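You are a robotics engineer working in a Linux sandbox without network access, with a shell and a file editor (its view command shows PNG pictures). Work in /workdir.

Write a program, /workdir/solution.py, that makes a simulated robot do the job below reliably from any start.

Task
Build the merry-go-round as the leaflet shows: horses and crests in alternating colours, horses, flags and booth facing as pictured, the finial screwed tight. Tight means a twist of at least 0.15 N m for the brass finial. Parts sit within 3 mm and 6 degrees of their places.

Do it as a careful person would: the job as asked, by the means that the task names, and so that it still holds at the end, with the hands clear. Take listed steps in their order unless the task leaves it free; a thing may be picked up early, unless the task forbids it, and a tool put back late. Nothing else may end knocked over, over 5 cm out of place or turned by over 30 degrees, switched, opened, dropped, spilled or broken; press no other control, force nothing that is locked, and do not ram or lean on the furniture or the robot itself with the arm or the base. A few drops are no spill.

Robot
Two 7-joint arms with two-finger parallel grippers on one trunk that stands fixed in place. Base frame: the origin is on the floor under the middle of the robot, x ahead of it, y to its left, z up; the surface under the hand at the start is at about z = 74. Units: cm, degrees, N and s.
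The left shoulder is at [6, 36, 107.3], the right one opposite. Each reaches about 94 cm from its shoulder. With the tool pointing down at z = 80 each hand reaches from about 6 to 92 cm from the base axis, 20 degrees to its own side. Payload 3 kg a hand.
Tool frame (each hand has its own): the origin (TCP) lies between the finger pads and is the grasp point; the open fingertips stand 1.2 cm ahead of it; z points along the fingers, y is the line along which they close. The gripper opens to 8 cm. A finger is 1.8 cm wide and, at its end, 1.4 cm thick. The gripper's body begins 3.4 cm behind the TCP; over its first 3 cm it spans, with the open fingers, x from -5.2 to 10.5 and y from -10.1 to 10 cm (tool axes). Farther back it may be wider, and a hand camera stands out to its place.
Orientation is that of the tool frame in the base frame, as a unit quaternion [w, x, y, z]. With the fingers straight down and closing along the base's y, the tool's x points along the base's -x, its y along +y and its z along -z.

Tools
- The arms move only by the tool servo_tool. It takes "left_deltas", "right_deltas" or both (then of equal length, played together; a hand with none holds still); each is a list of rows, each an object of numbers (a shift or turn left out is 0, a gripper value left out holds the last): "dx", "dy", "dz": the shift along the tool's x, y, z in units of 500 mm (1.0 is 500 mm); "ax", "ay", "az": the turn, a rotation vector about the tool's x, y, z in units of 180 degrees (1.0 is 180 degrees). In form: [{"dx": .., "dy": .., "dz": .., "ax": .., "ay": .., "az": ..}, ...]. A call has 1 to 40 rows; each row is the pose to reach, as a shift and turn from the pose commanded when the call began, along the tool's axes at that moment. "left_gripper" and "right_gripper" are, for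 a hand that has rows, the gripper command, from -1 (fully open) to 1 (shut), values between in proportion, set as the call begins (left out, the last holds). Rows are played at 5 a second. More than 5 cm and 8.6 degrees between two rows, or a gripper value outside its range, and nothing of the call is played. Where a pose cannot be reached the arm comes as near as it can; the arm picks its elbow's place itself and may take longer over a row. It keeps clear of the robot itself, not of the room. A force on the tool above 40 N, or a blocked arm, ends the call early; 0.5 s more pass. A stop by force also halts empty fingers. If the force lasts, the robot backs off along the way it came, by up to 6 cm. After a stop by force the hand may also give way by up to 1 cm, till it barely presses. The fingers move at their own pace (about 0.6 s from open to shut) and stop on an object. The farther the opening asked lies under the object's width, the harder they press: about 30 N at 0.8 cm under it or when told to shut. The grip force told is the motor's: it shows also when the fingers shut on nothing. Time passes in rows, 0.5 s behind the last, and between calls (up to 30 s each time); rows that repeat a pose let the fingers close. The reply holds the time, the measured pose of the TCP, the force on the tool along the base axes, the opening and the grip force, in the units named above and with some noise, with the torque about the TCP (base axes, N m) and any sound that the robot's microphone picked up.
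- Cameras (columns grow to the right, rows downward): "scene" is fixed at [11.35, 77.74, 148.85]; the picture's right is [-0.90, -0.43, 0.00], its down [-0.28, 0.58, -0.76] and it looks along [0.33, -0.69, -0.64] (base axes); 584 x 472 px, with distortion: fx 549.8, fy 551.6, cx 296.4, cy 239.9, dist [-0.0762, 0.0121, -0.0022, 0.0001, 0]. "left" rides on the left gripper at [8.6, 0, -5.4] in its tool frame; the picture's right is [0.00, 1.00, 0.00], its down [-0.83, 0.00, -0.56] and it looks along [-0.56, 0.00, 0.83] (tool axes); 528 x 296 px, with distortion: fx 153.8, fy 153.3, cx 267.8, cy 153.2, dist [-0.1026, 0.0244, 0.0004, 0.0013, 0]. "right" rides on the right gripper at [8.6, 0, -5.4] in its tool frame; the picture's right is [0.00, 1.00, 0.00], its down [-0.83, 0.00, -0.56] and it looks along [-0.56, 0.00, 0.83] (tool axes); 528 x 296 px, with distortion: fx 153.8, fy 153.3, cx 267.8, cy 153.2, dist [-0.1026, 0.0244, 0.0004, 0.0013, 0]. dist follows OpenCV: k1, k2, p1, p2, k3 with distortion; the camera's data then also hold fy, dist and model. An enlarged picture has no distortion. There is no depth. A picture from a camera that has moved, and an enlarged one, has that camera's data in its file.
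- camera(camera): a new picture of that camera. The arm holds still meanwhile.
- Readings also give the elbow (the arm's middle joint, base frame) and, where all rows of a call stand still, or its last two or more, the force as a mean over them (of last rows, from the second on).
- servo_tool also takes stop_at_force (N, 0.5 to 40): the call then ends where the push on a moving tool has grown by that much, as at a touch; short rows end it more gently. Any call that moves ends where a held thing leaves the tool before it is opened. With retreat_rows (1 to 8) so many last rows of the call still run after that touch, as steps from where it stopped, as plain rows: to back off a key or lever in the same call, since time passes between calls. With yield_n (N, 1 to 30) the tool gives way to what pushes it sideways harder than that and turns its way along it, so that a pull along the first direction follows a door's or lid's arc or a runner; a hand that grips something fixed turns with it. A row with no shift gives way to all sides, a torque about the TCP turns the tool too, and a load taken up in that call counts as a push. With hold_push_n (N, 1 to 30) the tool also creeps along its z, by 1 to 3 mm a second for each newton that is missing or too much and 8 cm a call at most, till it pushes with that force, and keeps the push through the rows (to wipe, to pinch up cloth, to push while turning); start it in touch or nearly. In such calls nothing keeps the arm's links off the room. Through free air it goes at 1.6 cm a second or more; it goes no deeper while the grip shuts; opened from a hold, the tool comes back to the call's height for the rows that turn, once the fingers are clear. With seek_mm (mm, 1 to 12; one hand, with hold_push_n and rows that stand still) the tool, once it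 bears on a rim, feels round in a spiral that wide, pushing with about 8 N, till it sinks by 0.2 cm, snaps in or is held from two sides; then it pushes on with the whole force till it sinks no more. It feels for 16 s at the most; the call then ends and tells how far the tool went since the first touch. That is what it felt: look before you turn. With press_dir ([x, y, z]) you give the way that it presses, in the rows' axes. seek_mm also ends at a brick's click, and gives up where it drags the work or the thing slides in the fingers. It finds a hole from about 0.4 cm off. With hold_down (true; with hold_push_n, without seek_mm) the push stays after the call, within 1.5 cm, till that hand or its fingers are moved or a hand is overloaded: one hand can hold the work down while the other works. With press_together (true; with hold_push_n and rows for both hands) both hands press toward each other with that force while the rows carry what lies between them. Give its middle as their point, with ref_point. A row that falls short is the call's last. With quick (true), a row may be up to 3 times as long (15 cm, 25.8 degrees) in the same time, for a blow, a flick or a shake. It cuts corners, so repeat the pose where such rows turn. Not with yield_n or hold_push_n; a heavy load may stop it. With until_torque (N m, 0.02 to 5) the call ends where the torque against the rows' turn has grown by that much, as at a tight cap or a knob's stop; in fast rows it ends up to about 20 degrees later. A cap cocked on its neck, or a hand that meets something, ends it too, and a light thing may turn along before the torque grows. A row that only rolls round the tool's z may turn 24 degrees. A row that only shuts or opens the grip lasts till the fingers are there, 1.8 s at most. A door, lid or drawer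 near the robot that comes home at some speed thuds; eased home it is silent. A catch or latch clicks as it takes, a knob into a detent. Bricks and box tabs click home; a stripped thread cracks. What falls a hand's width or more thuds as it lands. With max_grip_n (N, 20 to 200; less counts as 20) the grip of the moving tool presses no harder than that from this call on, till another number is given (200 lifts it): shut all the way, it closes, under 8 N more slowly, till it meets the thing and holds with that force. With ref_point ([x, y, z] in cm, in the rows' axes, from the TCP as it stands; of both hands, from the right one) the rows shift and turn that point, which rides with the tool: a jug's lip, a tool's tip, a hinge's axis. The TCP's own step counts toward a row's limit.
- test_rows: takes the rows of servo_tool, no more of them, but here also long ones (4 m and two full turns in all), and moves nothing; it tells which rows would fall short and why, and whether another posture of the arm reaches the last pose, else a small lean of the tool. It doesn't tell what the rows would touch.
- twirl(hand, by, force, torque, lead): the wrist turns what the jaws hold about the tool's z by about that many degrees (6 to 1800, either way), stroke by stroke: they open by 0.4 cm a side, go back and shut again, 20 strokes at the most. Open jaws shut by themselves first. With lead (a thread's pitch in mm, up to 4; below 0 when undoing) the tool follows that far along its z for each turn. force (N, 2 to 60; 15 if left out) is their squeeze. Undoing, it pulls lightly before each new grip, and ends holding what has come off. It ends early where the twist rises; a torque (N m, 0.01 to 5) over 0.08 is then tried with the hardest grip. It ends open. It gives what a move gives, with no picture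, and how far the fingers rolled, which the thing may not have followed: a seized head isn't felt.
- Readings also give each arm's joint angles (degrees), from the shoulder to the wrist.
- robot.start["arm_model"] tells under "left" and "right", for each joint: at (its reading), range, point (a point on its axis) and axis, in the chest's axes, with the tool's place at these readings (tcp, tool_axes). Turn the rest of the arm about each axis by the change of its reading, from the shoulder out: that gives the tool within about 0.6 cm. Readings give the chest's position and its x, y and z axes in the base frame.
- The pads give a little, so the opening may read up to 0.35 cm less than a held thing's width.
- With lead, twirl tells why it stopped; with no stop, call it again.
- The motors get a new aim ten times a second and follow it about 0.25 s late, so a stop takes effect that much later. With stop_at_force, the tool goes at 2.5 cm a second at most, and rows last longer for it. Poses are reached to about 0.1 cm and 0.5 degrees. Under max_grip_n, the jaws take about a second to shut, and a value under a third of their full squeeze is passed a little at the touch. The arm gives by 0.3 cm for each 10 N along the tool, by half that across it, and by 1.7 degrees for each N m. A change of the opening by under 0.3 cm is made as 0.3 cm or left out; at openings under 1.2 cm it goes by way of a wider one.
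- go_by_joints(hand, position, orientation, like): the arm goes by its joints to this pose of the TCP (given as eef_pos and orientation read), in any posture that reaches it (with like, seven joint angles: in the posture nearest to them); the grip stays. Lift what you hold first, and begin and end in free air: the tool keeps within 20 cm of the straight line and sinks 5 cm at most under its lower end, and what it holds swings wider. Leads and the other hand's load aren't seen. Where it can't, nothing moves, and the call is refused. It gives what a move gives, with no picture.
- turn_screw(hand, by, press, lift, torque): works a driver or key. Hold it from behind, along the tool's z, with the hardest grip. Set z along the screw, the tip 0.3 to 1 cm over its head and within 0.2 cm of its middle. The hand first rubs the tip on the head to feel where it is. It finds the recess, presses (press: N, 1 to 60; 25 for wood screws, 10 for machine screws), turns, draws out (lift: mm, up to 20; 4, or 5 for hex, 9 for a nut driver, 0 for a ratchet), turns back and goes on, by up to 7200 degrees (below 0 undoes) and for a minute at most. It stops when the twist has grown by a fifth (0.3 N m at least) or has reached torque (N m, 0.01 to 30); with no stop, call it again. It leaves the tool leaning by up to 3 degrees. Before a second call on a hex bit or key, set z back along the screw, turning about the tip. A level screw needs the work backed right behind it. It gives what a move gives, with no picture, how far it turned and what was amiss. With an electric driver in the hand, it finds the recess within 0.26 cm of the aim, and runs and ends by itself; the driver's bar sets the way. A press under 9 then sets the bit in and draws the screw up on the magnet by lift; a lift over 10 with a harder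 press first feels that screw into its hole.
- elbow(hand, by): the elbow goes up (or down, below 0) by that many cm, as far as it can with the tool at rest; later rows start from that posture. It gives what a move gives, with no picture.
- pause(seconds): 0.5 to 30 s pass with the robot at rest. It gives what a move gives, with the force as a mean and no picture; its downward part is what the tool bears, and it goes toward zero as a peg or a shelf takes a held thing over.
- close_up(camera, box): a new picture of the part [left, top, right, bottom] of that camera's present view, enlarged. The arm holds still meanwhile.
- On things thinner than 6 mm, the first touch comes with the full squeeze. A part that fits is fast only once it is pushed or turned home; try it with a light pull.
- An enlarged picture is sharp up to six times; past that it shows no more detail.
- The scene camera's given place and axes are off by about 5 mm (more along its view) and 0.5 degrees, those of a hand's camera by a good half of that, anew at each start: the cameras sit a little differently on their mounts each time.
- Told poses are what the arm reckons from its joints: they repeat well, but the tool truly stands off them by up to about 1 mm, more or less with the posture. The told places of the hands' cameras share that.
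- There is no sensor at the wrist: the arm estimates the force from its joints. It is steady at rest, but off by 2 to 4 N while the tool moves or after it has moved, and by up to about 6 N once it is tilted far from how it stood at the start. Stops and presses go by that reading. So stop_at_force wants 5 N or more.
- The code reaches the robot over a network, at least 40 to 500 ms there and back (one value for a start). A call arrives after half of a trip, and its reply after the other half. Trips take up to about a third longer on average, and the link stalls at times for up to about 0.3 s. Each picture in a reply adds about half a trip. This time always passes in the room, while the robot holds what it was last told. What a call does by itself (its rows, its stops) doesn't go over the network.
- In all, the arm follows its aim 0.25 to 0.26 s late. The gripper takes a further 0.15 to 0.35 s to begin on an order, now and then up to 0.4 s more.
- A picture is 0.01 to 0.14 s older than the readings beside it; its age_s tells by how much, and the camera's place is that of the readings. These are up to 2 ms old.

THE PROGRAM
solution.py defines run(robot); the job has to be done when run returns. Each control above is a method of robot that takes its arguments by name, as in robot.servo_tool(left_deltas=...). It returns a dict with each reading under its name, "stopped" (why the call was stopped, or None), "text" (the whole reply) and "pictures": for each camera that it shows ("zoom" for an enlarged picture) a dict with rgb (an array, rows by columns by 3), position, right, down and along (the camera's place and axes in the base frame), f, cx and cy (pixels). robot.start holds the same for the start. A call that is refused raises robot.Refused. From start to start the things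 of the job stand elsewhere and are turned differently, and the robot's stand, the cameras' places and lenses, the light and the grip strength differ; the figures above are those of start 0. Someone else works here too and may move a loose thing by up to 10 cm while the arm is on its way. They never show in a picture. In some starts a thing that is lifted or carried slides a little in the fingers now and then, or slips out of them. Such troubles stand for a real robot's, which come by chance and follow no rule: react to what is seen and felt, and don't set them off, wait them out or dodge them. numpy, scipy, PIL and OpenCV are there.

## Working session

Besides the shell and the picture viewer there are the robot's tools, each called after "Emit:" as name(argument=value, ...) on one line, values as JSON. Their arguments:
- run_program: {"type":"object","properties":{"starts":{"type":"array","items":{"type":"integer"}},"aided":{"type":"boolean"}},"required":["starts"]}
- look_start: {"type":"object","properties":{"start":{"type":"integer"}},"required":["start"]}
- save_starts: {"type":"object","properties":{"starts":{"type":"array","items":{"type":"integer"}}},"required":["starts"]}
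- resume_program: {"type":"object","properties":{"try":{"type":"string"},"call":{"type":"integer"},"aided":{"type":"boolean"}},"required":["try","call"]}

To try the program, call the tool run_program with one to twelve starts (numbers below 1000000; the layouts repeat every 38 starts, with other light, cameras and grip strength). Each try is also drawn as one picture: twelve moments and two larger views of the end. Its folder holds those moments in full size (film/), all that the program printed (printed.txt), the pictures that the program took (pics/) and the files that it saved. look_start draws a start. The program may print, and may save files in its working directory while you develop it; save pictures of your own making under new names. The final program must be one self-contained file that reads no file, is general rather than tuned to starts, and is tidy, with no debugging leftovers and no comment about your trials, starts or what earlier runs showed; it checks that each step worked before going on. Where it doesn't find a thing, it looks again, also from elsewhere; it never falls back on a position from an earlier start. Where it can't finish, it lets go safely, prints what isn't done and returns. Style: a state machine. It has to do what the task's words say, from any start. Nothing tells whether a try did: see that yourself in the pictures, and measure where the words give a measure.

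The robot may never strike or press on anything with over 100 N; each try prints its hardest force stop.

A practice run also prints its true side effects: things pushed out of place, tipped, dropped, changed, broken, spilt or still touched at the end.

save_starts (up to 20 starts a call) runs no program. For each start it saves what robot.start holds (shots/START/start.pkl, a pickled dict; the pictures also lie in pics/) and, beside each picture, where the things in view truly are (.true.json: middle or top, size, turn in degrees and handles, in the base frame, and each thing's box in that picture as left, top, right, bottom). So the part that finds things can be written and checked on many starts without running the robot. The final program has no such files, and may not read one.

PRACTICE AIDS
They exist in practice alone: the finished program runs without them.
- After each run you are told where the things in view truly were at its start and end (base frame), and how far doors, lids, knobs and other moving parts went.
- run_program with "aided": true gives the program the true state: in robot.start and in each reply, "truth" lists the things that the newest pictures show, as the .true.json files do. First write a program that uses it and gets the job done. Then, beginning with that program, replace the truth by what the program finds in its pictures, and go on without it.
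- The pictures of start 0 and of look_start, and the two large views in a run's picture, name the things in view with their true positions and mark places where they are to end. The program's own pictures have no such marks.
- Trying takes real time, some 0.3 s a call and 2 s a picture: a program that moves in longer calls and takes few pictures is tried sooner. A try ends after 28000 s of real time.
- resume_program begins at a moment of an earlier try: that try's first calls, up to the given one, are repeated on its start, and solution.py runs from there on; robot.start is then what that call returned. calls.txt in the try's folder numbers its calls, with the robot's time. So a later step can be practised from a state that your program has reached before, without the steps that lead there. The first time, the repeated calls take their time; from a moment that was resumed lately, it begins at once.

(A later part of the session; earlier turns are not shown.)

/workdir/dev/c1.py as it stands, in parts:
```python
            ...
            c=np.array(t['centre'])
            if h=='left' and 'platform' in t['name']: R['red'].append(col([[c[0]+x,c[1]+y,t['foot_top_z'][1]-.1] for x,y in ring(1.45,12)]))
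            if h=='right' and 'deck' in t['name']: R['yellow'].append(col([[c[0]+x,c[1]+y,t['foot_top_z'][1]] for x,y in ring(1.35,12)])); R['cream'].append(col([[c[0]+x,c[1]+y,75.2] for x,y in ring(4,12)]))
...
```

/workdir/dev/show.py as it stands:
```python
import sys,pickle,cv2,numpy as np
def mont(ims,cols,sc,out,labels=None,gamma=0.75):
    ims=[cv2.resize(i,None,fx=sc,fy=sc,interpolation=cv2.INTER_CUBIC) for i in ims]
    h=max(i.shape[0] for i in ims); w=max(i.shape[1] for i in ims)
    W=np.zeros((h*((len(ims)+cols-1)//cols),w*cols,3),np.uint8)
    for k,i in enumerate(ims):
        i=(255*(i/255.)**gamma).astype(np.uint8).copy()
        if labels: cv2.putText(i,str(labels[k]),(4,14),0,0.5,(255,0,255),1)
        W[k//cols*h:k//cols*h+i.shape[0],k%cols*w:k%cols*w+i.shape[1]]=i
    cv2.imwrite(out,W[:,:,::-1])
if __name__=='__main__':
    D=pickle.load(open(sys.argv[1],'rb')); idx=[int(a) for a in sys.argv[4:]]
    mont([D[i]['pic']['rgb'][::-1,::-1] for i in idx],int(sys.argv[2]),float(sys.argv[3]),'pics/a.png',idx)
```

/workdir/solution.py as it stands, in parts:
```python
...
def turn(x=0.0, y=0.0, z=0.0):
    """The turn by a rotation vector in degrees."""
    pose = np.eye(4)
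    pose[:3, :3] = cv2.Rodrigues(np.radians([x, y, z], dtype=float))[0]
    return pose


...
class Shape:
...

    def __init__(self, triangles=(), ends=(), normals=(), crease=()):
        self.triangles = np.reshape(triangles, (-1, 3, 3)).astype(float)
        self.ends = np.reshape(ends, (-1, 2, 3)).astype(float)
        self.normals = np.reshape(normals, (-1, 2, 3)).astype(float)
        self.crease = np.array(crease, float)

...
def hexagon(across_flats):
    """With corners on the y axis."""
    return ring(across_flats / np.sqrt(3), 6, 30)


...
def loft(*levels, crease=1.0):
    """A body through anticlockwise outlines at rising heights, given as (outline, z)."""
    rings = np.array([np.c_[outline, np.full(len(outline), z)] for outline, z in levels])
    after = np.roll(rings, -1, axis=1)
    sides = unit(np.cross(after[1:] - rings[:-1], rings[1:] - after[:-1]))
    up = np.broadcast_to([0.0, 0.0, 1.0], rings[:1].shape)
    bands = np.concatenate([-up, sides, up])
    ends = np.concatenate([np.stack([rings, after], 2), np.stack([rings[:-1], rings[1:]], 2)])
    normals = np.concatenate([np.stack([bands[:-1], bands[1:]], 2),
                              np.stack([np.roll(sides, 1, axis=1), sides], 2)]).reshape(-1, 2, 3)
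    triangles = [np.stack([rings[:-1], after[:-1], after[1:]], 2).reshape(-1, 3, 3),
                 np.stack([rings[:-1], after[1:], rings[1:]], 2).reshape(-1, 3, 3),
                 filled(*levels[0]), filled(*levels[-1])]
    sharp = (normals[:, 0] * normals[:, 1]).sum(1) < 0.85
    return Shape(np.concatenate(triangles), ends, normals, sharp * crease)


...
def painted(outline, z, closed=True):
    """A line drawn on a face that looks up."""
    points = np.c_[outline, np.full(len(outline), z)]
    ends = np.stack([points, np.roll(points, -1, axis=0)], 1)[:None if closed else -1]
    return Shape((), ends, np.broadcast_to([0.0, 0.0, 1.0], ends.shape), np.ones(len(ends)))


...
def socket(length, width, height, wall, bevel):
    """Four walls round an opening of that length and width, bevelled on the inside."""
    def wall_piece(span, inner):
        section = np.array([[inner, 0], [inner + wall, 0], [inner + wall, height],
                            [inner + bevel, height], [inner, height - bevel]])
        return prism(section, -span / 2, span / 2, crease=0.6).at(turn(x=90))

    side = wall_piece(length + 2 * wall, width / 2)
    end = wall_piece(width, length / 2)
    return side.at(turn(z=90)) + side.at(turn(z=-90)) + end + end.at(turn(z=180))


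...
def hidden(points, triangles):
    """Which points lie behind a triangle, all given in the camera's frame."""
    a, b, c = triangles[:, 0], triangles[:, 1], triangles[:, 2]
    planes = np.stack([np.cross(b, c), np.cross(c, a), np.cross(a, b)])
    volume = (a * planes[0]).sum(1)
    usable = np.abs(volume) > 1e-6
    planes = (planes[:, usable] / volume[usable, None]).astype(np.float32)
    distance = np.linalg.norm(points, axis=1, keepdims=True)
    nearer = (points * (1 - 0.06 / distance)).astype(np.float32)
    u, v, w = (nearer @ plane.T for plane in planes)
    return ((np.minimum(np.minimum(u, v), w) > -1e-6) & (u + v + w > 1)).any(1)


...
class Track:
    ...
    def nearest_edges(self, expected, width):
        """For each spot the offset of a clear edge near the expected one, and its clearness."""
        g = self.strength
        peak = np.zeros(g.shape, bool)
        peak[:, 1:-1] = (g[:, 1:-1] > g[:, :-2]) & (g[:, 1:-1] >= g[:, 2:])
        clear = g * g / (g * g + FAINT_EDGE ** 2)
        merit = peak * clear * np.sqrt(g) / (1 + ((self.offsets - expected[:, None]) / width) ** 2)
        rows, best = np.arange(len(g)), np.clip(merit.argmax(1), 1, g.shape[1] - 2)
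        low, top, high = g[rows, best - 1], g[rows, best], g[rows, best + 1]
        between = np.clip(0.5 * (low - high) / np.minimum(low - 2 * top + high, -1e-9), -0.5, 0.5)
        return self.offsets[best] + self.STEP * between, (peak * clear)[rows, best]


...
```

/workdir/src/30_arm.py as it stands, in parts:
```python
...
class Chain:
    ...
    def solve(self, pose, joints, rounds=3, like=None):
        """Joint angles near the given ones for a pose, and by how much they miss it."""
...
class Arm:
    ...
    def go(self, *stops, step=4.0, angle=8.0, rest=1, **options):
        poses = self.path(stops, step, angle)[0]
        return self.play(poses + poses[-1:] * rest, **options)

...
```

View /workdir/pics/a.png

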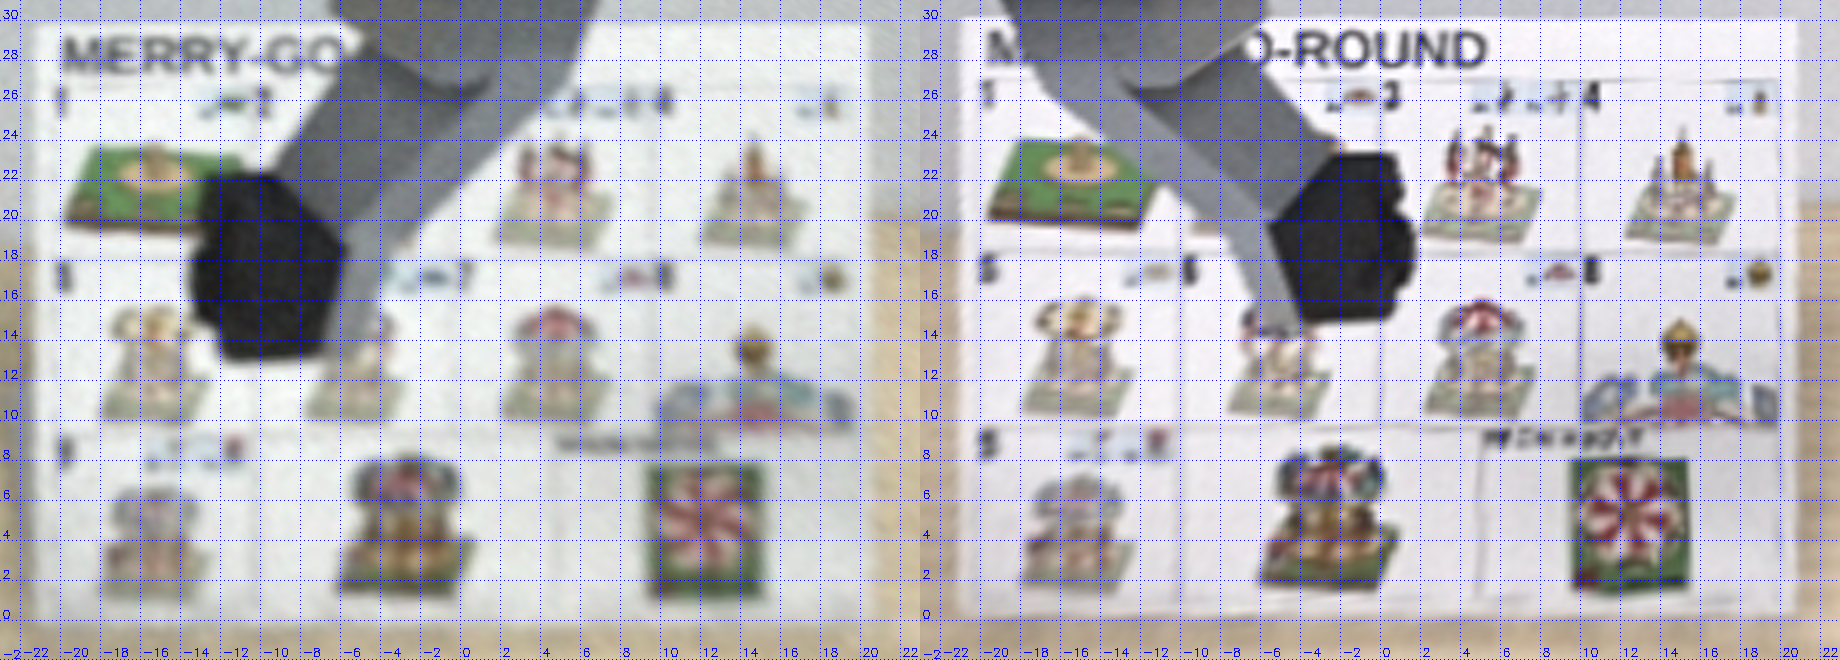

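```bash
cd /workdir && mkdir -p old && cp -r src old/src0 && cp dev/lib.py old/lib0.py && cat > src/00_head.py <<'E'
"""Builds the toy merry-go-round of the leaflet with two arms and their hand cameras.

Every part has a small model. Parts are found by colour, and their poses are measured by fitting
the models' edges to enlarged pictures: before each grasp, in the hand over the seat, and again
once let go. A state machine takes the parts to their seats in the leaflet's order.

Lengths are in cm and angles in degrees. A pose is a 4 x 4 matrix. A part's frame has its origin
in the middle of its underside, with z up and x to the right as one looks at its front.
"""
from dataclasses import dataclass, field
from enum import Enum, auto
from functools import cached_property
from itertools import product

import cv2
import numpy as np
from scipy.ndimage import gaussian_filter1d
from scipy.spatial import Delaunay, cKDTree
from scipy.spatial.transform import Rotation
E
cat > src/10_geo.py <<'E'


# ---------------------------------------------------------------- poses

def shift(x=0.0, y=0.0, z=0.0):
    pose = np.eye(4)
    pose[:3, 3] = x, y, z
    return pose


def turn(x=0.0, y=0.0, z=0.0):
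    """The turn by a rotation vector in degrees."""
    pose = np.eye(4)
    pose[:3, :3] = cv2.Rodrigues(np.radians([x, y, z], dtype=float))[0]
    return pose


def twist(six):
    return shift(*six[:3]) @ turn(*six[3:])


def untwist(pose):
    return np.r_[pose[:3, 3], Rotation.from_matrix(pose[:3, :3]).as_rotvec(degrees=True)]


def inv(pose):
    return np.linalg.inv(pose)


def carry(pose, points):
    return np.asarray(points, float) @ pose[:3, :3].T + pose[:3, 3]


def standing(x, y, z, yaw=0.0):
    return shift(x, y, z) @ turn(z=yaw)


def raised(pose, by):
    return shift(z=by) @ pose


def yaw_of(pose):
    return float(np.degrees(np.arctan2(pose[1, 0], pose[0, 0])))


def tilt_of(pose):
    return float(np.degrees(np.arccos(np.clip(pose[2, 2], -1, 1))))


def apart(pose, other):
    """The distance and the angle between two poses."""
    step = untwist(inv(pose) @ other)
    return norm(step[:3]), norm(step[3:])


def near(pose, other, distance, angle):
    return bool(np.all(np.array(apart(pose, other)) <= (distance, angle)))


def wrap(angle, period=360.0):
    return (angle + period / 2) % period - period / 2


def norm(vector):
    return float(np.linalg.norm(vector))


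def unit(vectors):
    return vectors / np.maximum(np.linalg.norm(vectors, axis=-1, keepdims=True), 1e-12)


def grid(*axes):
    return np.stack(np.meshgrid(*axes, indexing="ij"), -1).reshape(-1, len(axes)).astype(float)


# ---------------------------------------------------------------- shapes

# Hues as log(red / green), log(blue / green).
PAINTS = {
    "red": [(0.55, 0.05), (1.0, 0.05)], "orange": [(0.5, -0.85)], "brown": [(0.42, -0.42)],
    "yellow": [(0.14, -0.65), (0.2, -1.05)], "green": [(-0.27, -0.45)], "teal": [(-0.6, -0.02)],
    "blue": [(-0.38, 0.4)], "grey": [(-0.02, 0.0)], "wood": [(0.11, -0.23)],
}
PAINT = {name: number for number, name in enumerate(PAINTS)}


class Shape:
    """Triangles that hide what is behind them, and the edges and dabs of paint that may show.

    An edge has two ends, the normals of the two faces at it, and a weight for the case that both
    faces are seen; on the outline of the shape it always counts in full.
    """

    def __init__(self, triangles=(), ends=(), normals=(), crease=(), dabs=(), paints=()):
        self.triangles = np.reshape(triangles, (-1, 3, 3)).astype(float)
        self.ends = np.reshape(ends, (-1, 2, 3)).astype(float)
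        self.normals = np.reshape(normals, (-1, 2, 3)).astype(float)
        self.crease = np.array(crease, float)
        self.dabs = np.reshape(dabs, (-1, 3)).astype(float)
        self.paints = np.array(paints, int)

    def __add__(self, other):
        return joined([self, other])

    def at(self, pose):
        return Shape(carry(pose, self.triangles), carry(pose, self.ends),
                     self.normals @ pose[:3, :3].T, self.crease, carry(pose, self.dabs), self.paints)

    @cached_property
    def skin(self):
        """Points all over the surface, about half a centimetre apart."""
        points = [np.zeros((0, 3))]
        for a, b, c in self.triangles:
            count = int(max(norm(b - a), norm(c - a), norm(c - b)) / 0.3) + 1
            shares = grid(*[np.linspace(0, 1, count + 1)] * 2)
            points.append(a + shares[shares.sum(1) < 1.001] @ np.array([b - a, c - a]))
        points = np.concatenate(points)
        points = points[np.argsort(-np.linalg.norm(points - points.mean(0), axis=1))]
        return points[np.unique(np.floor(points / 0.45 + 0.3), axis=0, return_index=True)[1]]

    @cached_property
    def middle(self):
        corners = self.triangles.reshape(-1, 3)
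        return (corners.min(0) + corners.max(0)) / 2

    @cached_property
    def radius(self):
        return float(np.linalg.norm(self.triangles - self.middle, axis=2).max())


def joined(shapes):
    shapes = [Shape(), *shapes]
    return Shape(*(np.concatenate([getattr(shape, key) for shape in shapes])
                   for key in ("triangles", "ends", "normals", "crease", "dabs", "paints")))


def sixfold(shape):
    return joined(shape.at(turn(z=60 * k)) for k in range(6))


def ring(radius, count=48, start=0.0):
    angles = np.radians(start + np.arange(count) * 360 / count)
    return radius * np.c_[np.cos(angles), np.sin(angles)]


def hexagon(across_flats):
    """With corners on the y axis."""
    return ring(across_flats / np.sqrt(3), 6, 30)


def rectangle(x0, x1, y0, y1):
    return np.array([[x0, y0], [x1, y0], [x1, y1], [x0, y1]], float)


def centred(width, depth):
    return rectangle(-width / 2, width / 2, -depth / 2, depth / 2)


def mirrored(right_half):
    return [*right_half, *((-x, z) for x, z in reversed(right_half) if x)]


def filled(outline, z):
    corners = outline[Delaunay(outline, qhull_options="QJ").simplices]
    contour = outline.astype(np.float32)
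    corners = corners[[cv2.pointPolygonTest(contour, tuple(c.mean(0)), False) > 0 for c in corners]]
    return np.concatenate([corners, np.full((len(corners), 3, 1), z)], axis=2)


def loft(*levels, crease=1.0):
    """A body through anticlockwise outlines at rising heights, given as (outline, z)."""
    rings = np.array([np.c_[outline, np.full(len(outline), z)] for outline, z in levels])
    after = np.roll(rings, -1, axis=1)
    sides = unit(np.cross(after[1:] - rings[:-1], rings[1:] - after[:-1]))
    up = np.broadcast_to([0.0, 0.0, 1.0], rings[:1].shape)
    bands = np.concatenate([-up, sides, up])
    ends = np.concatenate([np.stack([rings, after], 2), np.stack([rings[:-1], rings[1:]], 2)])
    normals = np.concatenate([np.stack([bands[:-1], bands[1:]], 2),
                              np.stack([np.roll(sides, 1, axis=1), sides], 2)]).reshape(-1, 2, 3)
    triangles = [np.stack([rings[:-1], after[:-1], after[1:]], 2).reshape(-1, 3, 3),
                 np.stack([rings[:-1], after[1:], rings[1:]], 2).reshape(-1, 3, 3),
                 filled(*levels[0]), filled(*levels[-1])]
    sharp = (normals[:, 0] * normals[:, 1]).sum(1) < 0.85
    return Shape(np.concatenate(triangles), ends, normals, sharp * crease)


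def prism(outline, z0, z1, crease=1.0):
    return loft((outline, z0), (outline, z1), crease=crease)


def lathe(*profile, count=32, crease=1.0):
    return loft(*((ring(radius, count), z) for radius, z in profile), crease=crease)


def line(outline, z=0.0, closed=True):
    """A line drawn on a face that looks up."""
    points = np.c_[outline, np.full(len(outline), z)]
    ends = np.stack([points, np.roll(points, -1, axis=0)], 1)[:None if closed else -1]
    return Shape((), ends, np.broadcast_to([0.0, 0.0, 1.0], ends.shape), np.ones(len(ends)))


def dabs(paint, places, z=0.0):
    return Shape(dabs=np.c_[places, np.full(len(places), z)], paints=[PAINT[paint]] * len(places))


def cut_out(outline, thickness, face):
    """A flat upright piece with an outline in x and z, painted alike on both faces."""
    front = face.at(shift(z=thickness / 2))
    body = prism(np.array(outline, float), -thickness / 2, thickness / 2)
    return (body + front + front.at(np.diag([1.0, 1.0, -1.0, 1.0]))).at(turn(x=90))


def socket(length, width, height, wall=0.32, bevel=0.125):
    """Four walls round an opening of that length and width, bevelled on the inside."""
    def wall_piece(span, inner):
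        section = np.array([[inner, 0], [inner + wall, 0], [inner + wall, height],
                            [inner + bevel, height], [inner, height - bevel]])
        return prism(section, -span / 2, span / 2, crease=0.5).at(turn(x=90))

    side, end = wall_piece(length + 2 * wall, width / 2), wall_piece(width, length / 2)
    return side.at(turn(z=90)) + side.at(turn(z=-90)) + end + end.at(turn(z=180))
E
cat > src/15_parts.py <<'E'


# ---------------------------------------------------------------- the parts

def pointing_down(x, y, z, yaw=0.0, lean=0.0):
    """The tool at a point, its camera towards -x at yaw 0; a lean lowers the camera."""
    return standing(x, y, z, yaw) @ turn(y=180 - lean)


@dataclass
class Grip:
    """The tool's pose in a part's frame. A loose grip serves only to stand the part up."""
    pose: np.ndarray
    width: float
    cost: float
    loose: bool


def grips(point, width, yaws, leans=(0,), backs=(0.0,), loose=False):
    """Grips with the pads' middle at a point, or drawn back from it to keep off the table."""
    return [Grip(pointing_down(*point, yaw, lean) @ shift(z=-0.4 - back), width,
                 abs(lean) / 40 + 2 * back, loose) for yaw, lean, back in product(yaws, leans, backs)]


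@dataclass(eq=False)
class Kind:
    """What is known of a sort of thing before it is seen."""
    name: str
    shape: Shape
    key: tuple                   # a paint, the middle of a patch of it, and that patch's radius
    period: float = 360.0        # the turn after which it looks the same
    grips: list = field(default_factory=list)
    entry: float = 0.0           # how far above its seat it comes free
    holder: Shape = None
    falls: tuple = ()            # the ways it lies when it has fallen over

    def rests(self):
        """Its poses at rest on a level top, the upright one first."""
        poses = [np.eye(4), *self.falls]
        return [raised(pose, -carry(pose, self.shape.triangles)[..., 2].min()) for pose in poses]

    def alike(self, pose):
        return [pose @ turn(z=angle) for angle in np.arange(0, 360, self.period)]


def plinth_shape():
    peg = loft((hexagon(2.0), 2.2), (hexagon(2.0), 5.6), (hexagon(1.7), 5.8), crease=0.4)
    sockets = [socket(2.64, 2.04, 1.0).at(BOOTH_SEAT)] + [socket(2.54, 0.44, 1.0).at(s) for s in FLAG_SEATS]
    lawn = [p for p in grid(np.linspace(-7, 7, 6), np.linspace(-7.5, 6.5, 6)) if norm(p) > 5]
    return (prism(rectangle(-8.48, 8.48, -11.48, 8.07), 0, 1.6, crease=0.5) + peg + joined(sockets)
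            + lathe((4.2, 1.6), (4.2, 2.2), count=48) + dabs("wood", ring(3.2, 12), 2.2)
            + dabs("green", lawn + [(-2.8, -10.5), (-2.8, -9)], 1.6))


def disc_shape(radius, thickness, hub_radius, height, hole, paint, socket_shape):
    return (lathe((radius, 0), (radius, thickness), count=72) + sixfold(socket_shape)
            + lathe((hub_radius, thickness), (hub_radius, height)) + line(hexagon(hole), height)
            + dabs(paint, ring(hub_radius - 0.3, 12), height)
            + dabs(paint, ring(hub_radius, 12), (thickness + height) / 2)
            + dabs("wood", np.r_[ring(3.5, 6), ring(radius - 1, 6)], thickness))


def canopy_shape():
    slope = shift(5.8, 0, 0.4) @ turn(y=25.5)
    seam = line([(0, 0), (-4.85, 0)], closed=False).at(slope)
    stripe = dabs("red", [(-0.8, 0), (-2.5, 0)]).at(turn(z=15) @ slope)
    return (lathe((5.8, 0), (5.8, 0.4), (1.4, 2.5), (1.4, 3.5), count=48) + line(ring(0.36, 12), 3.5)
            + sixfold(seam + seam.at(turn(z=30)) + stripe) + dabs("red", ring(0.9, 6), 3.5)
            + sixfold(dabs("grey", [(-0.8, 0), (-2.5, 0)]).at(turn(z=45) @ slope)))


def column_shape():
    head = loft((hexagon(1.6), 6.4), (hexagon(1.6), 7.7), (hexagon(1.25), 7.9), crease=0.6)
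    bands = [lathe((1.71, z - 0.18), (1.71, z + 0.18)) for z in (2.0, 3.9, 5.8)]
    return (lathe((1.7, 0), (1.7, 6.4)) + head + joined(bands)
            + lathe((0.3, 7.9), (0.3, 11.0), (0.18, 11.1), count=12, crease=0)
            + joined(dabs("yellow", ring(1.7, 12), z) for z in (1.0, 2.95, 4.85))
            + dabs("yellow", ring(1.35, 6), 6.4) + dabs("red", ring(1.71, 12), 3.9))


def horse_shape(coat):
    outline = [
        (-0.45, 0), (0.45, 0), (0.6, 0.15), (0.6, 0.96), (0.3, 0.96), (0.3, 2.88), (0.97, 3.03),
        (1.75, 2.8), (1.63, 2.1), (1.94, 2.05), (2.07, 3.05), (1.42, 3.3), (1.48, 3.66),
        (1.79, 4.51), (2.21, 4.31), (2.43, 4.6), (1.58, 5.6), (1.48, 5.27), (1.34, 5.29),
        (0.87, 4.21), (0.3, 4.34), (0.3, 7.8), (-0.3, 7.8), (-0.3, 4.34), (-0.8, 4.25),
        (-1.38, 3.93), (-1.39, 4.01), (-1.95, 4.01), (-2.29, 3.23), (-2.09, 2.85), (-1.51, 3.51),
        (-1.38, 3.25), (-1.67, 2.35), (-2.29, 1.79), (-2.07, 1.55), (-1.35, 2.08), (-0.72, 2.96),
        (-0.3, 2.89), (-0.3, 0.96), (-0.6, 0.96), (-0.6, 0.15)]
    hide = [(-1.0, 3.7), (-1.1, 3.2), (-1.3, 2.6), (-0.6, 3.25), (0, 3.1), (0.6, 3.25), (1.0, 3.5),
            (1.1, 3.9), (1.4, 4.4), (1.6, 4.8)]
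    return cut_out(outline, 0.6, dabs(coat, hide) + dabs("red", [(-0.45, 3.9), (0, 3.6), (0.45, 3.9)])
                   + dabs("yellow", [(0, z) for z in (2.1, 4.1, 5.0, 6.0, 7.0)]))


def crest_shape(paint):
    outline = mirrored([(0.85, 0), (1.0, 0.15), (1.0, 0.75), (3.2, 0.75), (3.2, 1.85), (3.07, 2.2),
                        (2.8, 2.42), (2.4, 2.5), (2.0, 2.42), (1.72, 2.25), (1.45, 2.67),
                        (1.03, 2.96), (0.55, 3.14), (0, 3.2)])
    oval = line(ring(1, 16) * (0.9, 0.76) + (0, 2.0)) + line([(-3.2, 0.96), (3.2, 0.96)], closed=False)
    ground = mirrored([(2.9, 1.2), (2.2, 1.2), (1.3, 1.17), (2.4, 2.1), (1.3, 2.2), (0.9, 2.7)])
    return cut_out(outline, 0.4, oval + dabs(paint, ground) + dabs("grey", [(-0.3, 2), (0.3, 2)]))


def flag_shape():
    outline = [(-1.1, 0), (1.1, 0), (1.22, 0.15), (1.22, 0.94), (-0.4, 0.94), (-0.4, 5.2), (2.1, 6.1),
               (-0.4, 7.0), (-0.4, 7.2), (-0.9, 7.2), (-0.9, 0.94), (-1.22, 0.94), (-1.22, 0.15)]
    return cut_out(outline, 0.4, line([(-0.4, 5.2), (-0.4, 7.0)], closed=False)
                   + dabs("orange", [(0, 5.7), (0, 6.1), (0, 6.5), (0.6, 6.1), (1.2, 6.1)])
                   + dabs("yellow", [(-0.65, z) for z in (2, 3.5, 5, 6.5)]))


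def booth_shape():
    walls = loft((centred(2.37, 1.77), 0), (centred(2.6, 2.0), 0.12), (centred(2.6, 2.0), 3.8))
    roof = loft((centred(3.0, 2.4), 3.8), (centred(1.2, 0.02), 4.8), crease=0.6)
    window = line(rectangle(-0.8, 0.8, 1.87, 2.97), 1) + dabs("blue", grid((-0.4, 0, 0.4), (2.2, 2.6)), 1)
    paint = [(x, y) for x, y in grid((-1.3, -0.7, 0.7, 1.3), (-1, -0.5, 0.5, 1)) if (abs(x) == 1.3) != (abs(y) == 1)]
    return (walls + roof + window.at(turn(x=90)) + dabs("grey", paint, 1.0)
            + dabs("red", grid((-1.05, 0, 1.05), (-0.6, 0, 0.6)), 4.3) + dabs("red", centred(2.7, 2.05), 3.97))


def finial_shape():
    return (lathe((0.9, 0), (0.9, 0.9), count=24) + lathe((1.29, 0.9), (1.29, 1.9), count=24)
            + lathe((1.1, 1.9), (0.89, 2.3), (0.6, 2.53), (0.3, 2.62), count=24, crease=0.5)
            + lathe((0.3, 2.62), (0.3, 2.93), (0.08, 3.32), count=12, crease=0)
            + dabs("yellow", ring(0.9, 6), 0.4) + dabs("yellow", ring(1.29, 8), 1.4)
            + dabs("yellow", ring(0.89, 6), 2.3))


def mat_shape():
    inside, outside = np.linspace(-12, 12, 5), np.linspace(-10, 10, 3)
    return (prism(centred(27.6, 27.5), 0, 0.7, crease=0.3) + dabs("grey", grid(inside, inside), 0.7)
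            + dabs("wood", np.r_[grid((-15.5, 15.5), outside), grid(outside, (-15.5, 15.5))]))


def leaflet_shape():
    plan = rectangle(9.4, 15.3, 1.3, 8.0)
    sheet = (prism(rectangle(-21, 21, 0, 29.7), -0.3, 0, crease=0.3) + line(plan)
             + dabs("green", [(12.3, 1.9), (14.6, 2), (-3, 2.4), (-17.5, 21.5), (-13.5, 21)])
             + dabs("grey", grid((-19.5, -10, 4.5, 19), (2, 6, 12))))
    return sheet.at(shift(z=0.7) @ turn(x=60)) + dabs("wood", grid(np.linspace(-18, 18, 7), (-2.5,)))


BOOTH_SEAT = shift(-6.2, -9.3, 1.6)
FLAG_SEATS = shift(0.85, -9.9, 1.6), shift(6.05, -9.9, 1.6)
HORSE_SOCKET, CREST_SOCKET = socket(1.24, 0.64, 0.9), socket(2.04, 0.44, 0.7)
ALL_ROUND, BY_FLATS, BY_ENDS, BY_FACES = range(0, 360, 15), range(30, 360, 60), (90, 270), (0, 180)
SLANTS = (-65, -60, -55, -50, -45, -40, -35, -30, 25, 30, 35, 40, 45, 50, 55, 60, 65)
FLAT = turn(x=90), turn(x=-90)

PLINTH = Kind("plinth", plinth_shape(), ("green", (0, -1.7, 1.6), 7), entry=1.0,
              grips=grips((0, 0, 4.2), 2.0, BY_FLATS))
PLATFORM = Kind("platform", disc_shape(7.6, 0.6, 1.8, 2.2, 2.04, "red", HORSE_SOCKET.at(shift(0, -5.4, 0.6))),
                ("red", (0, 0, 1.8), 1.5), 60, grips((0, 0, 1.7), 3.6, ALL_ROUND), entry=3.6)
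DECK = Kind("upper deck", disc_shape(8.0, 0.5, 1.7, 1.6, 1.64, "yellow", CREST_SOCKET.at(shift(0, -6.8, 0.5))),
            ("yellow", (0, 0, 1.4), 1.5), 60, grips((0, 0, 1.55), 3.4, ALL_ROUND), entry=4.7)
CANOPY = Kind("canopy", canopy_shape(), ("red", (0, 0, 2.5), 3), 60,
              grips((0, 0, 3.4), 2.8, ALL_ROUND), entry=4.2)
COLUMN = Kind("column", column_shape(), ("yellow", (0, 0, 3.5), 1.5), 60,
              grips((0, 0, 7.6), 1.6, BY_FLATS) + grips((0, 0, 5.0), 3.4, ALL_ROUND, (45, 50, 55), loose=True),
              entry=1.4, falls=FLAT[:1])
HORSES = [Kind(f"{name} horse", horse_shape(coat), ("red", (0, 0, 3.8), 0.4),
               grips=grips((0, 0, 6.85), 0.6, BY_ENDS) + grips((0, 0, 6.9), 0.6, BY_ENDS, SLANTS, (0, 0.7)),
               entry=0.9, holder=HORSE_SOCKET, falls=FLAT)
          for name, coat in (("white", "grey"), ("brown", "brown"))]
CRESTS = [Kind(f"{paint} crest", crest_shape(paint), (paint, (0, 0, 1.8), 1.2), 180,
               grips((0, 0, 2.2), 0.4, BY_FACES) + grips((0, 0, 1.5), 6.4, BY_ENDS, SLANTS, (0.8,), loose=True),
               entry=0.7, holder=CREST_SOCKET, falls=FLAT[:1]) for paint in ("blue", "teal")]
FINIAL = Kind("finial", finial_shape(), ("yellow", (0, 0, 1.5), 1), 15,
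              grips((0, 0, 1.45), 2.58, ALL_ROUND) + grips((0, 0, 1.45), 2.58, ALL_ROUND, SLANTS, loose=True),
              entry=0.7, falls=FLAT[:1])
BOOTH = Kind("booth", booth_shape(), ("red", (0, 0, 4.2), 0.8),
             grips=grips((0, 0, 2.3), 2.6, BY_ENDS, (0, *SLANTS), (0, 0.3))
             + grips((0, 0, 2.3), 2.0, BY_FACES, (0, *SLANTS), (0, 0.3)),
             entry=1.0, falls=(turn(x=87), turn(x=-87), turn(y=87), turn(y=-87)))
FLAG = Kind("flag", flag_shape(), ("orange", (0.4, 0, 6.1), 0.5),
            grips=grips((-0.65, 0, 3.5), 0.5, BY_ENDS, SLANTS, (0, 0.4, 0.8)),
            entry=1.0, holder=socket(2.48, 0.44, 0.9), falls=FLAT)
MAT = Kind("mat", mat_shape(), ("grey", (0, 0, 0.7), 9), 90)
LEAFLET = Kind("leaflet", leaflet_shape(), ("green", (12.3, 1.6, 3.5), 2))
E
cat > src/20_fit.py <<'E'


# ---------------------------------------------------------------- pictures

FAINT_EDGE = 0.025


def hues(rgb):
    log = np.log(rgb.astype(np.float32) + 8)
    return log[..., ::2] - log[..., 1:2]


class View:
    """A picture with its lens, the pose of the hand that took it, and the camera's mount."""

    def __init__(self, picture, tool, mount, gap, cast=(0.0, 0.0)):
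        self.rgb = np.ascontiguousarray(picture["rgb"])
        self.tool, self.mount, self.gap, self.cast = tool, mount, gap, np.float32(cast)
        self.focal = np.array([picture["f"], picture.get("fy", picture["f"])], float)
        self.centre = np.array([picture["cx"], picture["cy"]], float) - 0.5
        self.dist = np.array(picture.get("dist", np.zeros(5)), float)
        self.size = np.array(self.rgb.shape[1::-1])

    @property
    def camera(self):
        return self.tool @ self.mount

    @cached_property
    def log(self):
        return np.log(cv2.GaussianBlur(self.rgb.astype(np.float32), (0, 0), 0.6) + 20)

    @cached_property
    def pyramid(self):
        """At halving sizes: two channels for the way that edges run, then one for each paint."""
        smooth = cv2.GaussianBlur(self.log, (0, 0), 0.6)
        grey = smooth.mean(2, keepdims=True)
        smooth = np.concatenate([grey, 1.7 * (smooth - grey)], axis=2)
        gx, gy = (cv2.Sobel(smooth, -1, *order, scale=0.125) for order in ((1, 0), (0, 1)))
        xx, xy, yy = (gx * gx).sum(2), (gx * gy).sum(2), (gy * gy).sum(2)
        edges = np.stack([xx - yy, 2 * xy], -1) / (xx + yy + 2 * FAINT_EDGE ** 2)[..., None]
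        hue = hues(cv2.GaussianBlur(self.rgb, (0, 0), 0.7)) - self.cast
        off = np.stack([np.min([((hue - np.float32(h)) ** 2).sum(2) for h in samples], axis=0)
                        for samples in PAINTS.values()], -1)
        likeness = np.exp((off.min(2, keepdims=True) - off) / 0.03)
        levels = [np.concatenate([edges, likeness / likeness.sum(2, keepdims=True)], axis=2)]
        while len(levels) < 6:
            levels.append(cv2.pyrDown(levels[-1]))
        return levels

    def scale(self, point):
        """Pixels for each centimetre at a point."""
        return self.focal[0] / max(norm(carry(inv(self.camera), point)), 1.0)

    def level(self, point, blur):
        return int(np.clip(np.round(np.log2(max(blur * self.scale(point), 1))), 0, 5))

    def feature(self, level, pixels, channels):
        image = self.pyramid[level]
        column, row = np.moveaxis(np.rint(pixels / 2 ** level).astype(int), -1, 0)
        return image[np.clip(row, 0, len(image) - 1), np.clip(column, 0, image.shape[1] - 1), channels]

    def project(self, points):
        in_camera = carry(inv(self.camera), points)
        flat = in_camera[..., :2] / np.maximum(in_camera[..., 2:], 1e-3)
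        if self.dist.any():
            k1, k2, p1, p2, _ = self.dist
            x, y = flat[..., 0], flat[..., 1]
            r2 = np.minimum(x * x + y * y, 6.0)
            gain = 1 + k1 * r2 + k2 * r2 * r2
            flat = np.stack([x * gain + 2 * p1 * x * y + p2 * (r2 + 2 * x * x),
                             y * gain + 2 * p2 * x * y + p1 * (r2 + 2 * y * y)], -1)
        return flat * self.focal + self.centre

    def shows(self, points, triangles, margin=3):
        """Which points are in the picture and not behind one of the triangles."""
        pixels = self.project(points)
        shown = ((pixels >= margin) & (pixels <= self.size - 1 - margin)).all(-1)
        if shown.any() and len(triangles):
            to_camera = inv(self.camera)
            shown[shown] = ~hidden(carry(to_camera, points[shown]), carry(to_camera, triangles))
        return shown

    def sample(self, pixels):
        return cv2.remap(self.log, pixels.astype(np.float32), None, cv2.INTER_LINEAR,
                         borderMode=cv2.BORDER_REPLICATE)


def hidden(points, triangles):
    """Which points lie behind a triangle, all given in the camera's frame."""
    flat, corners = points[:, :2] / points[:, 2:], triangles[..., :2] / np.maximum(triangles[..., 2:], 1e-3)
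    triangles = triangles[((corners.max(1) >= flat.min(0)) & (corners.min(1) <= flat.max(0))).all(1)]
    planes = np.cross(np.roll(triangles, -1, axis=1), np.roll(triangles, -2, axis=1))
    volume = (triangles[:, 0] * planes[:, 0]).sum(1)
    usable = np.abs(volume) > 1e-6
    planes = (planes[usable] / volume[usable, None, None]).astype(np.float32)
    nearer = (points - 0.06 * unit(points)).astype(np.float32)
    u, v, w = (nearer @ planes[:, k].T for k in range(3))
    return ((np.minimum(np.minimum(u, v), w) > -1e-6) & (u + v + w > 1)).any(1)


# ---------------------------------------------------------------- fitting shapes to pictures

class Sight:
    """What a view shows of a shape at a pose: spots along its edges, and dabs of its paint."""

    STEP = 0.5

    def __init__(self, shape, pose, view, cover, spacing=4.0):
        self.view, self.pose = view, pose
        ends = carry(pose, shape.ends)
        rays = unit(ends.mean(1) - view.camera[:3, 3])
        facing = (shape.normals @ pose[:3, :3].T * rays[:, None]).sum(2) < 0
        weight = np.where(facing.all(1), shape.crease, facing.any(1))
        length = np.linalg.norm(np.diff(view.project(ends), axis=1)[:, 0], axis=1)
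        counts = ((weight > 0) & (length > 0.7)) * np.clip(np.round(length / spacing), 1, 150).astype(int)
        edge = np.repeat(np.arange(len(counts)), counts)
        share = (np.arange(len(edge)) - np.repeat(np.cumsum(counts) - counts, counts) + 0.5) / counts[edge]
        along = ends[edge, 1] - ends[edge, 0]
        points = np.concatenate([ends[edge, 0] + share[:, None] * along, carry(pose, shape.dabs)])
        shown = view.shows(points, np.concatenate([carry(pose, shape.triangles), cover]))
        on_edge, on_dab = shown[:len(edge)], shown[len(edge):]
        self.spots, self.dabs = points[:len(edge)][on_edge], points[len(edge):][on_dab]
        self.weight = (weight[edge] * np.minimum(length[edge] / counts[edge] / spacing, 1))[on_edge]
        self.paints = shape.paints[on_dab]
        self.pixels = view.project(self.spots)
        self.along = unit(view.project(self.spots + 0.01 * unit(along[on_edge])) - self.pixels)
        self.across = self.along[:, ::-1] * (-1, 1)

    def moves(self, points, poses):
        """How the points' pixels change as the shape takes each of these poses."""
        local = carry(inv(self.pose), points)
        return np.array([self.view.project(carry(pose, local)) for pose in poses]) - self.view.project(points)

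    def match(self, nudged, steps, blur):
        """Sums of edge and paint likeness for steps in the parameters that nudge the pose so."""
        view, count = self.view, len(self.spots)
        points = np.concatenate([self.spots, self.dabs])
        if not len(points):
            return np.zeros((2, len(steps)))
        pixels = view.project(points) + np.tensordot(steps, self.moves(points, nudged) / NUDGE, 1)
        level = view.level(points.mean(0), blur)
        x, y = self.across.T
        edges = (view.feature(level, pixels[:, :count], 0) @ (self.weight * (x * x - y * y))
                 + view.feature(level, pixels[:, :count], 1) @ (self.weight * 2 * x * y))
        paint = view.feature(max(level - 1, 0), pixels[:, count:], 2 + self.paints).sum(1)
        return np.array([edges * max(1, 2 ** level / 2.5), paint])

    def scan(self, reach):
        """Measures how strong an edge runs at each offset across the spots."""
        self.offsets = np.arange(-reach - 3, reach + 3.01, self.STEP)
        across = self.pixels[:, None] + self.offsets[:, None] * self.across[:, None]
        profile = sum(self.view.sample(across + side * self.along[:, None]) for side in (-1.5, 0, 1.5)) / 3
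        slope = gaussian_filter1d(profile, 1.0, axis=1, order=1, mode="nearest") / self.STEP
        grey = slope.mean(2, keepdims=True)
        self.strength = np.sqrt(grey[..., 0] ** 2 + 3 * ((slope - grey) ** 2).sum(2))

    def nearest_edges(self, expected, width):
        """For each spot the offset of a clear edge near the expected one, and its clearness."""
        strength = self.strength
        peak = np.zeros(strength.shape, bool)
        peak[:, 1:-1] = (strength[:, 1:-1] > strength[:, :-2]) & (strength[:, 1:-1] >= strength[:, 2:])
        clear = peak * strength ** 2 / (strength ** 2 + FAINT_EDGE ** 2)
        merit = clear * np.sqrt(strength) / (1 + ((self.offsets - expected[:, None]) / width) ** 2)
        rows, best = np.arange(len(peak)), np.clip(merit.argmax(1), 1, peak.shape[1] - 2)
        low, top, high = (strength[rows, best + k] for k in (-1, 0, 1))
        between = np.clip(0.5 * (low - high) / np.minimum(low - 2 * top + high, -1e-9), -0.5, 0.5)
        return self.offsets[best] + self.STEP * between, clear[rows, best]


NUDGE = 1e-3
RANDOM = np.random.default_rng(0)


@dataclass
class Fit:
    """Parameters that put a shape on its picture, with the shares of edges and paint that agree."""
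    values: np.ndarray
    edges: float = 0.0
    paint: float = 0.0
    support: float = 0.0
    pose: np.ndarray = None

    @property
    def merit(self):
        return (self.edges + 0.5 * self.paint) * self.support / (self.support + 10)


class Problem:
    """Shapes seen in views, as (shape, view, cover), whose poses follow from some parameters."""

    def __init__(self, sightings, poses_for, spread):
        self.sightings, self.poses_for, self.spread = sightings, poses_for, np.array(spread, float)

    def sights(self, values, spacing):
        """Each sight, with its poses for a small change of each parameter."""
        nudged = zip(*(self.poses_for(values + NUDGE * step) for step in np.eye(len(values))))
        return [(Sight(shape, pose, view, cover, spacing), poses)
                for (shape, view, cover), pose, poses in zip(self.sightings, self.poses_for(values), nudged)]

    def best_step(self, values, steps, blur, penalty=0.0):
        sights = self.sights(values, 6.0)
        edges, paint = sum(sight.match(nudged, steps, blur) for sight, nudged in sights)
        scores = (edges / (sum(sight.weight.sum() for sight, _ in sights) + 15)
                  + 0.6 * paint / (sum(len(sight.dabs) for sight, _ in sights) + 3) - penalty)
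        return values + steps[scores.argmax()], float(scores.max())

    def search(self, values, spread):
        """Narrows down on the best match by ever smaller random steps."""
        shape, view, _ = self.sightings[0]
        scale = view.scale(carry(self.poses_for(values)[0], shape.middle))
        spread = np.array(spread, float)
        while True:
            blur = 0.4 * norm(spread * np.repeat([1, np.radians(shape.radius) / 2], 3))
            steps = RANDOM.normal(size=(500, 6)) * spread * (np.arange(500) > 0)[:, None]
            values, _ = self.best_step(values, steps, blur, 0.003 * (((values + steps) / self.spread) ** 2).sum(1))
            spread *= 0.5
            if blur * scale < 2:
                return values

    def adjust(self, values, reaches=(4, 2.5, 2)):
        """Draws the spots onto the edges near them by robust least squares."""
        for reach in reaches:
            sights = [(sight, nudged) for sight, nudged in self.sights(values, 4.0) if len(sight.spots)]
            if not sights:
                return Fit(values)
            slopes = np.concatenate([(s.moves(s.spots, nudged) * s.across).sum(2).T / NUDGE for s, nudged in sights])
            sights = [sight for sight, _ in sights]
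            weight = np.concatenate([sight.weight for sight in sights])
            cuts = np.cumsum([len(sight.spots) for sight in sights])[:-1]
            for sight in sights:
                sight.scan(reach)
            step = np.zeros(len(values))
            for width in reach / 2 * np.linspace(1, 0.5, 5):
                expected = slopes @ step
                offset, clear = np.concatenate(
                    [s.nearest_edges(e, width) for s, e in zip(sights, np.split(expected, cuts))], axis=1)
                trust = 0.5 * weight * clear / (1 + ((offset - expected) / (0.6 * width)) ** 2) ** 2
                step = np.linalg.solve(slopes.T @ (slopes * trust[:, None]) + np.diag(self.spread ** -2),
                                       slopes.T @ (trust * offset) - values / self.spread ** 2)
            values = values + step
        agreeing = (weight * clear * (np.abs(offset - slopes @ step) < 1)).sum()
        paint = np.concatenate([s.view.feature(0, s.view.project(s.dabs), 2 + s.paints) for s in sights])
        return Fit(values, agreeing / weight.sum(), paint.sum() / max(len(paint), 1), weight.sum())


def posing(shape, pose, views, covers, spread, frame=None):
    """The problem of one shape's pose, which may be off by a spread in the axes of a frame."""
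    frame = shift(*carry(pose, shape.middle)) if frame is None else frame
    local = inv(frame) @ pose
    return Problem([(shape, view, cover) for view, cover in zip(views, covers)],
                   lambda values: [frame @ twist(values) @ local] * len(views), spread)


def fit(shape, pose, views, covers, spread, frame=None, tries=2):
    """The best fit from the given pose and from searches round it."""
    problem, start = posing(shape, pose, views, covers, spread, frame), np.zeros(6)
    fits = [problem.adjust(start)]
    while len(fits) <= tries and (len(fits) == 1 or max(f.edges for f in fits) < 0.7):
        fits.append(problem.adjust(problem.search(start, problem.spread)))
    best = max(fits, key=lambda found: found.merit)
    best.pose = problem.poses_for(best.values)[0]
    return best
E
```

```text
(no output)
```

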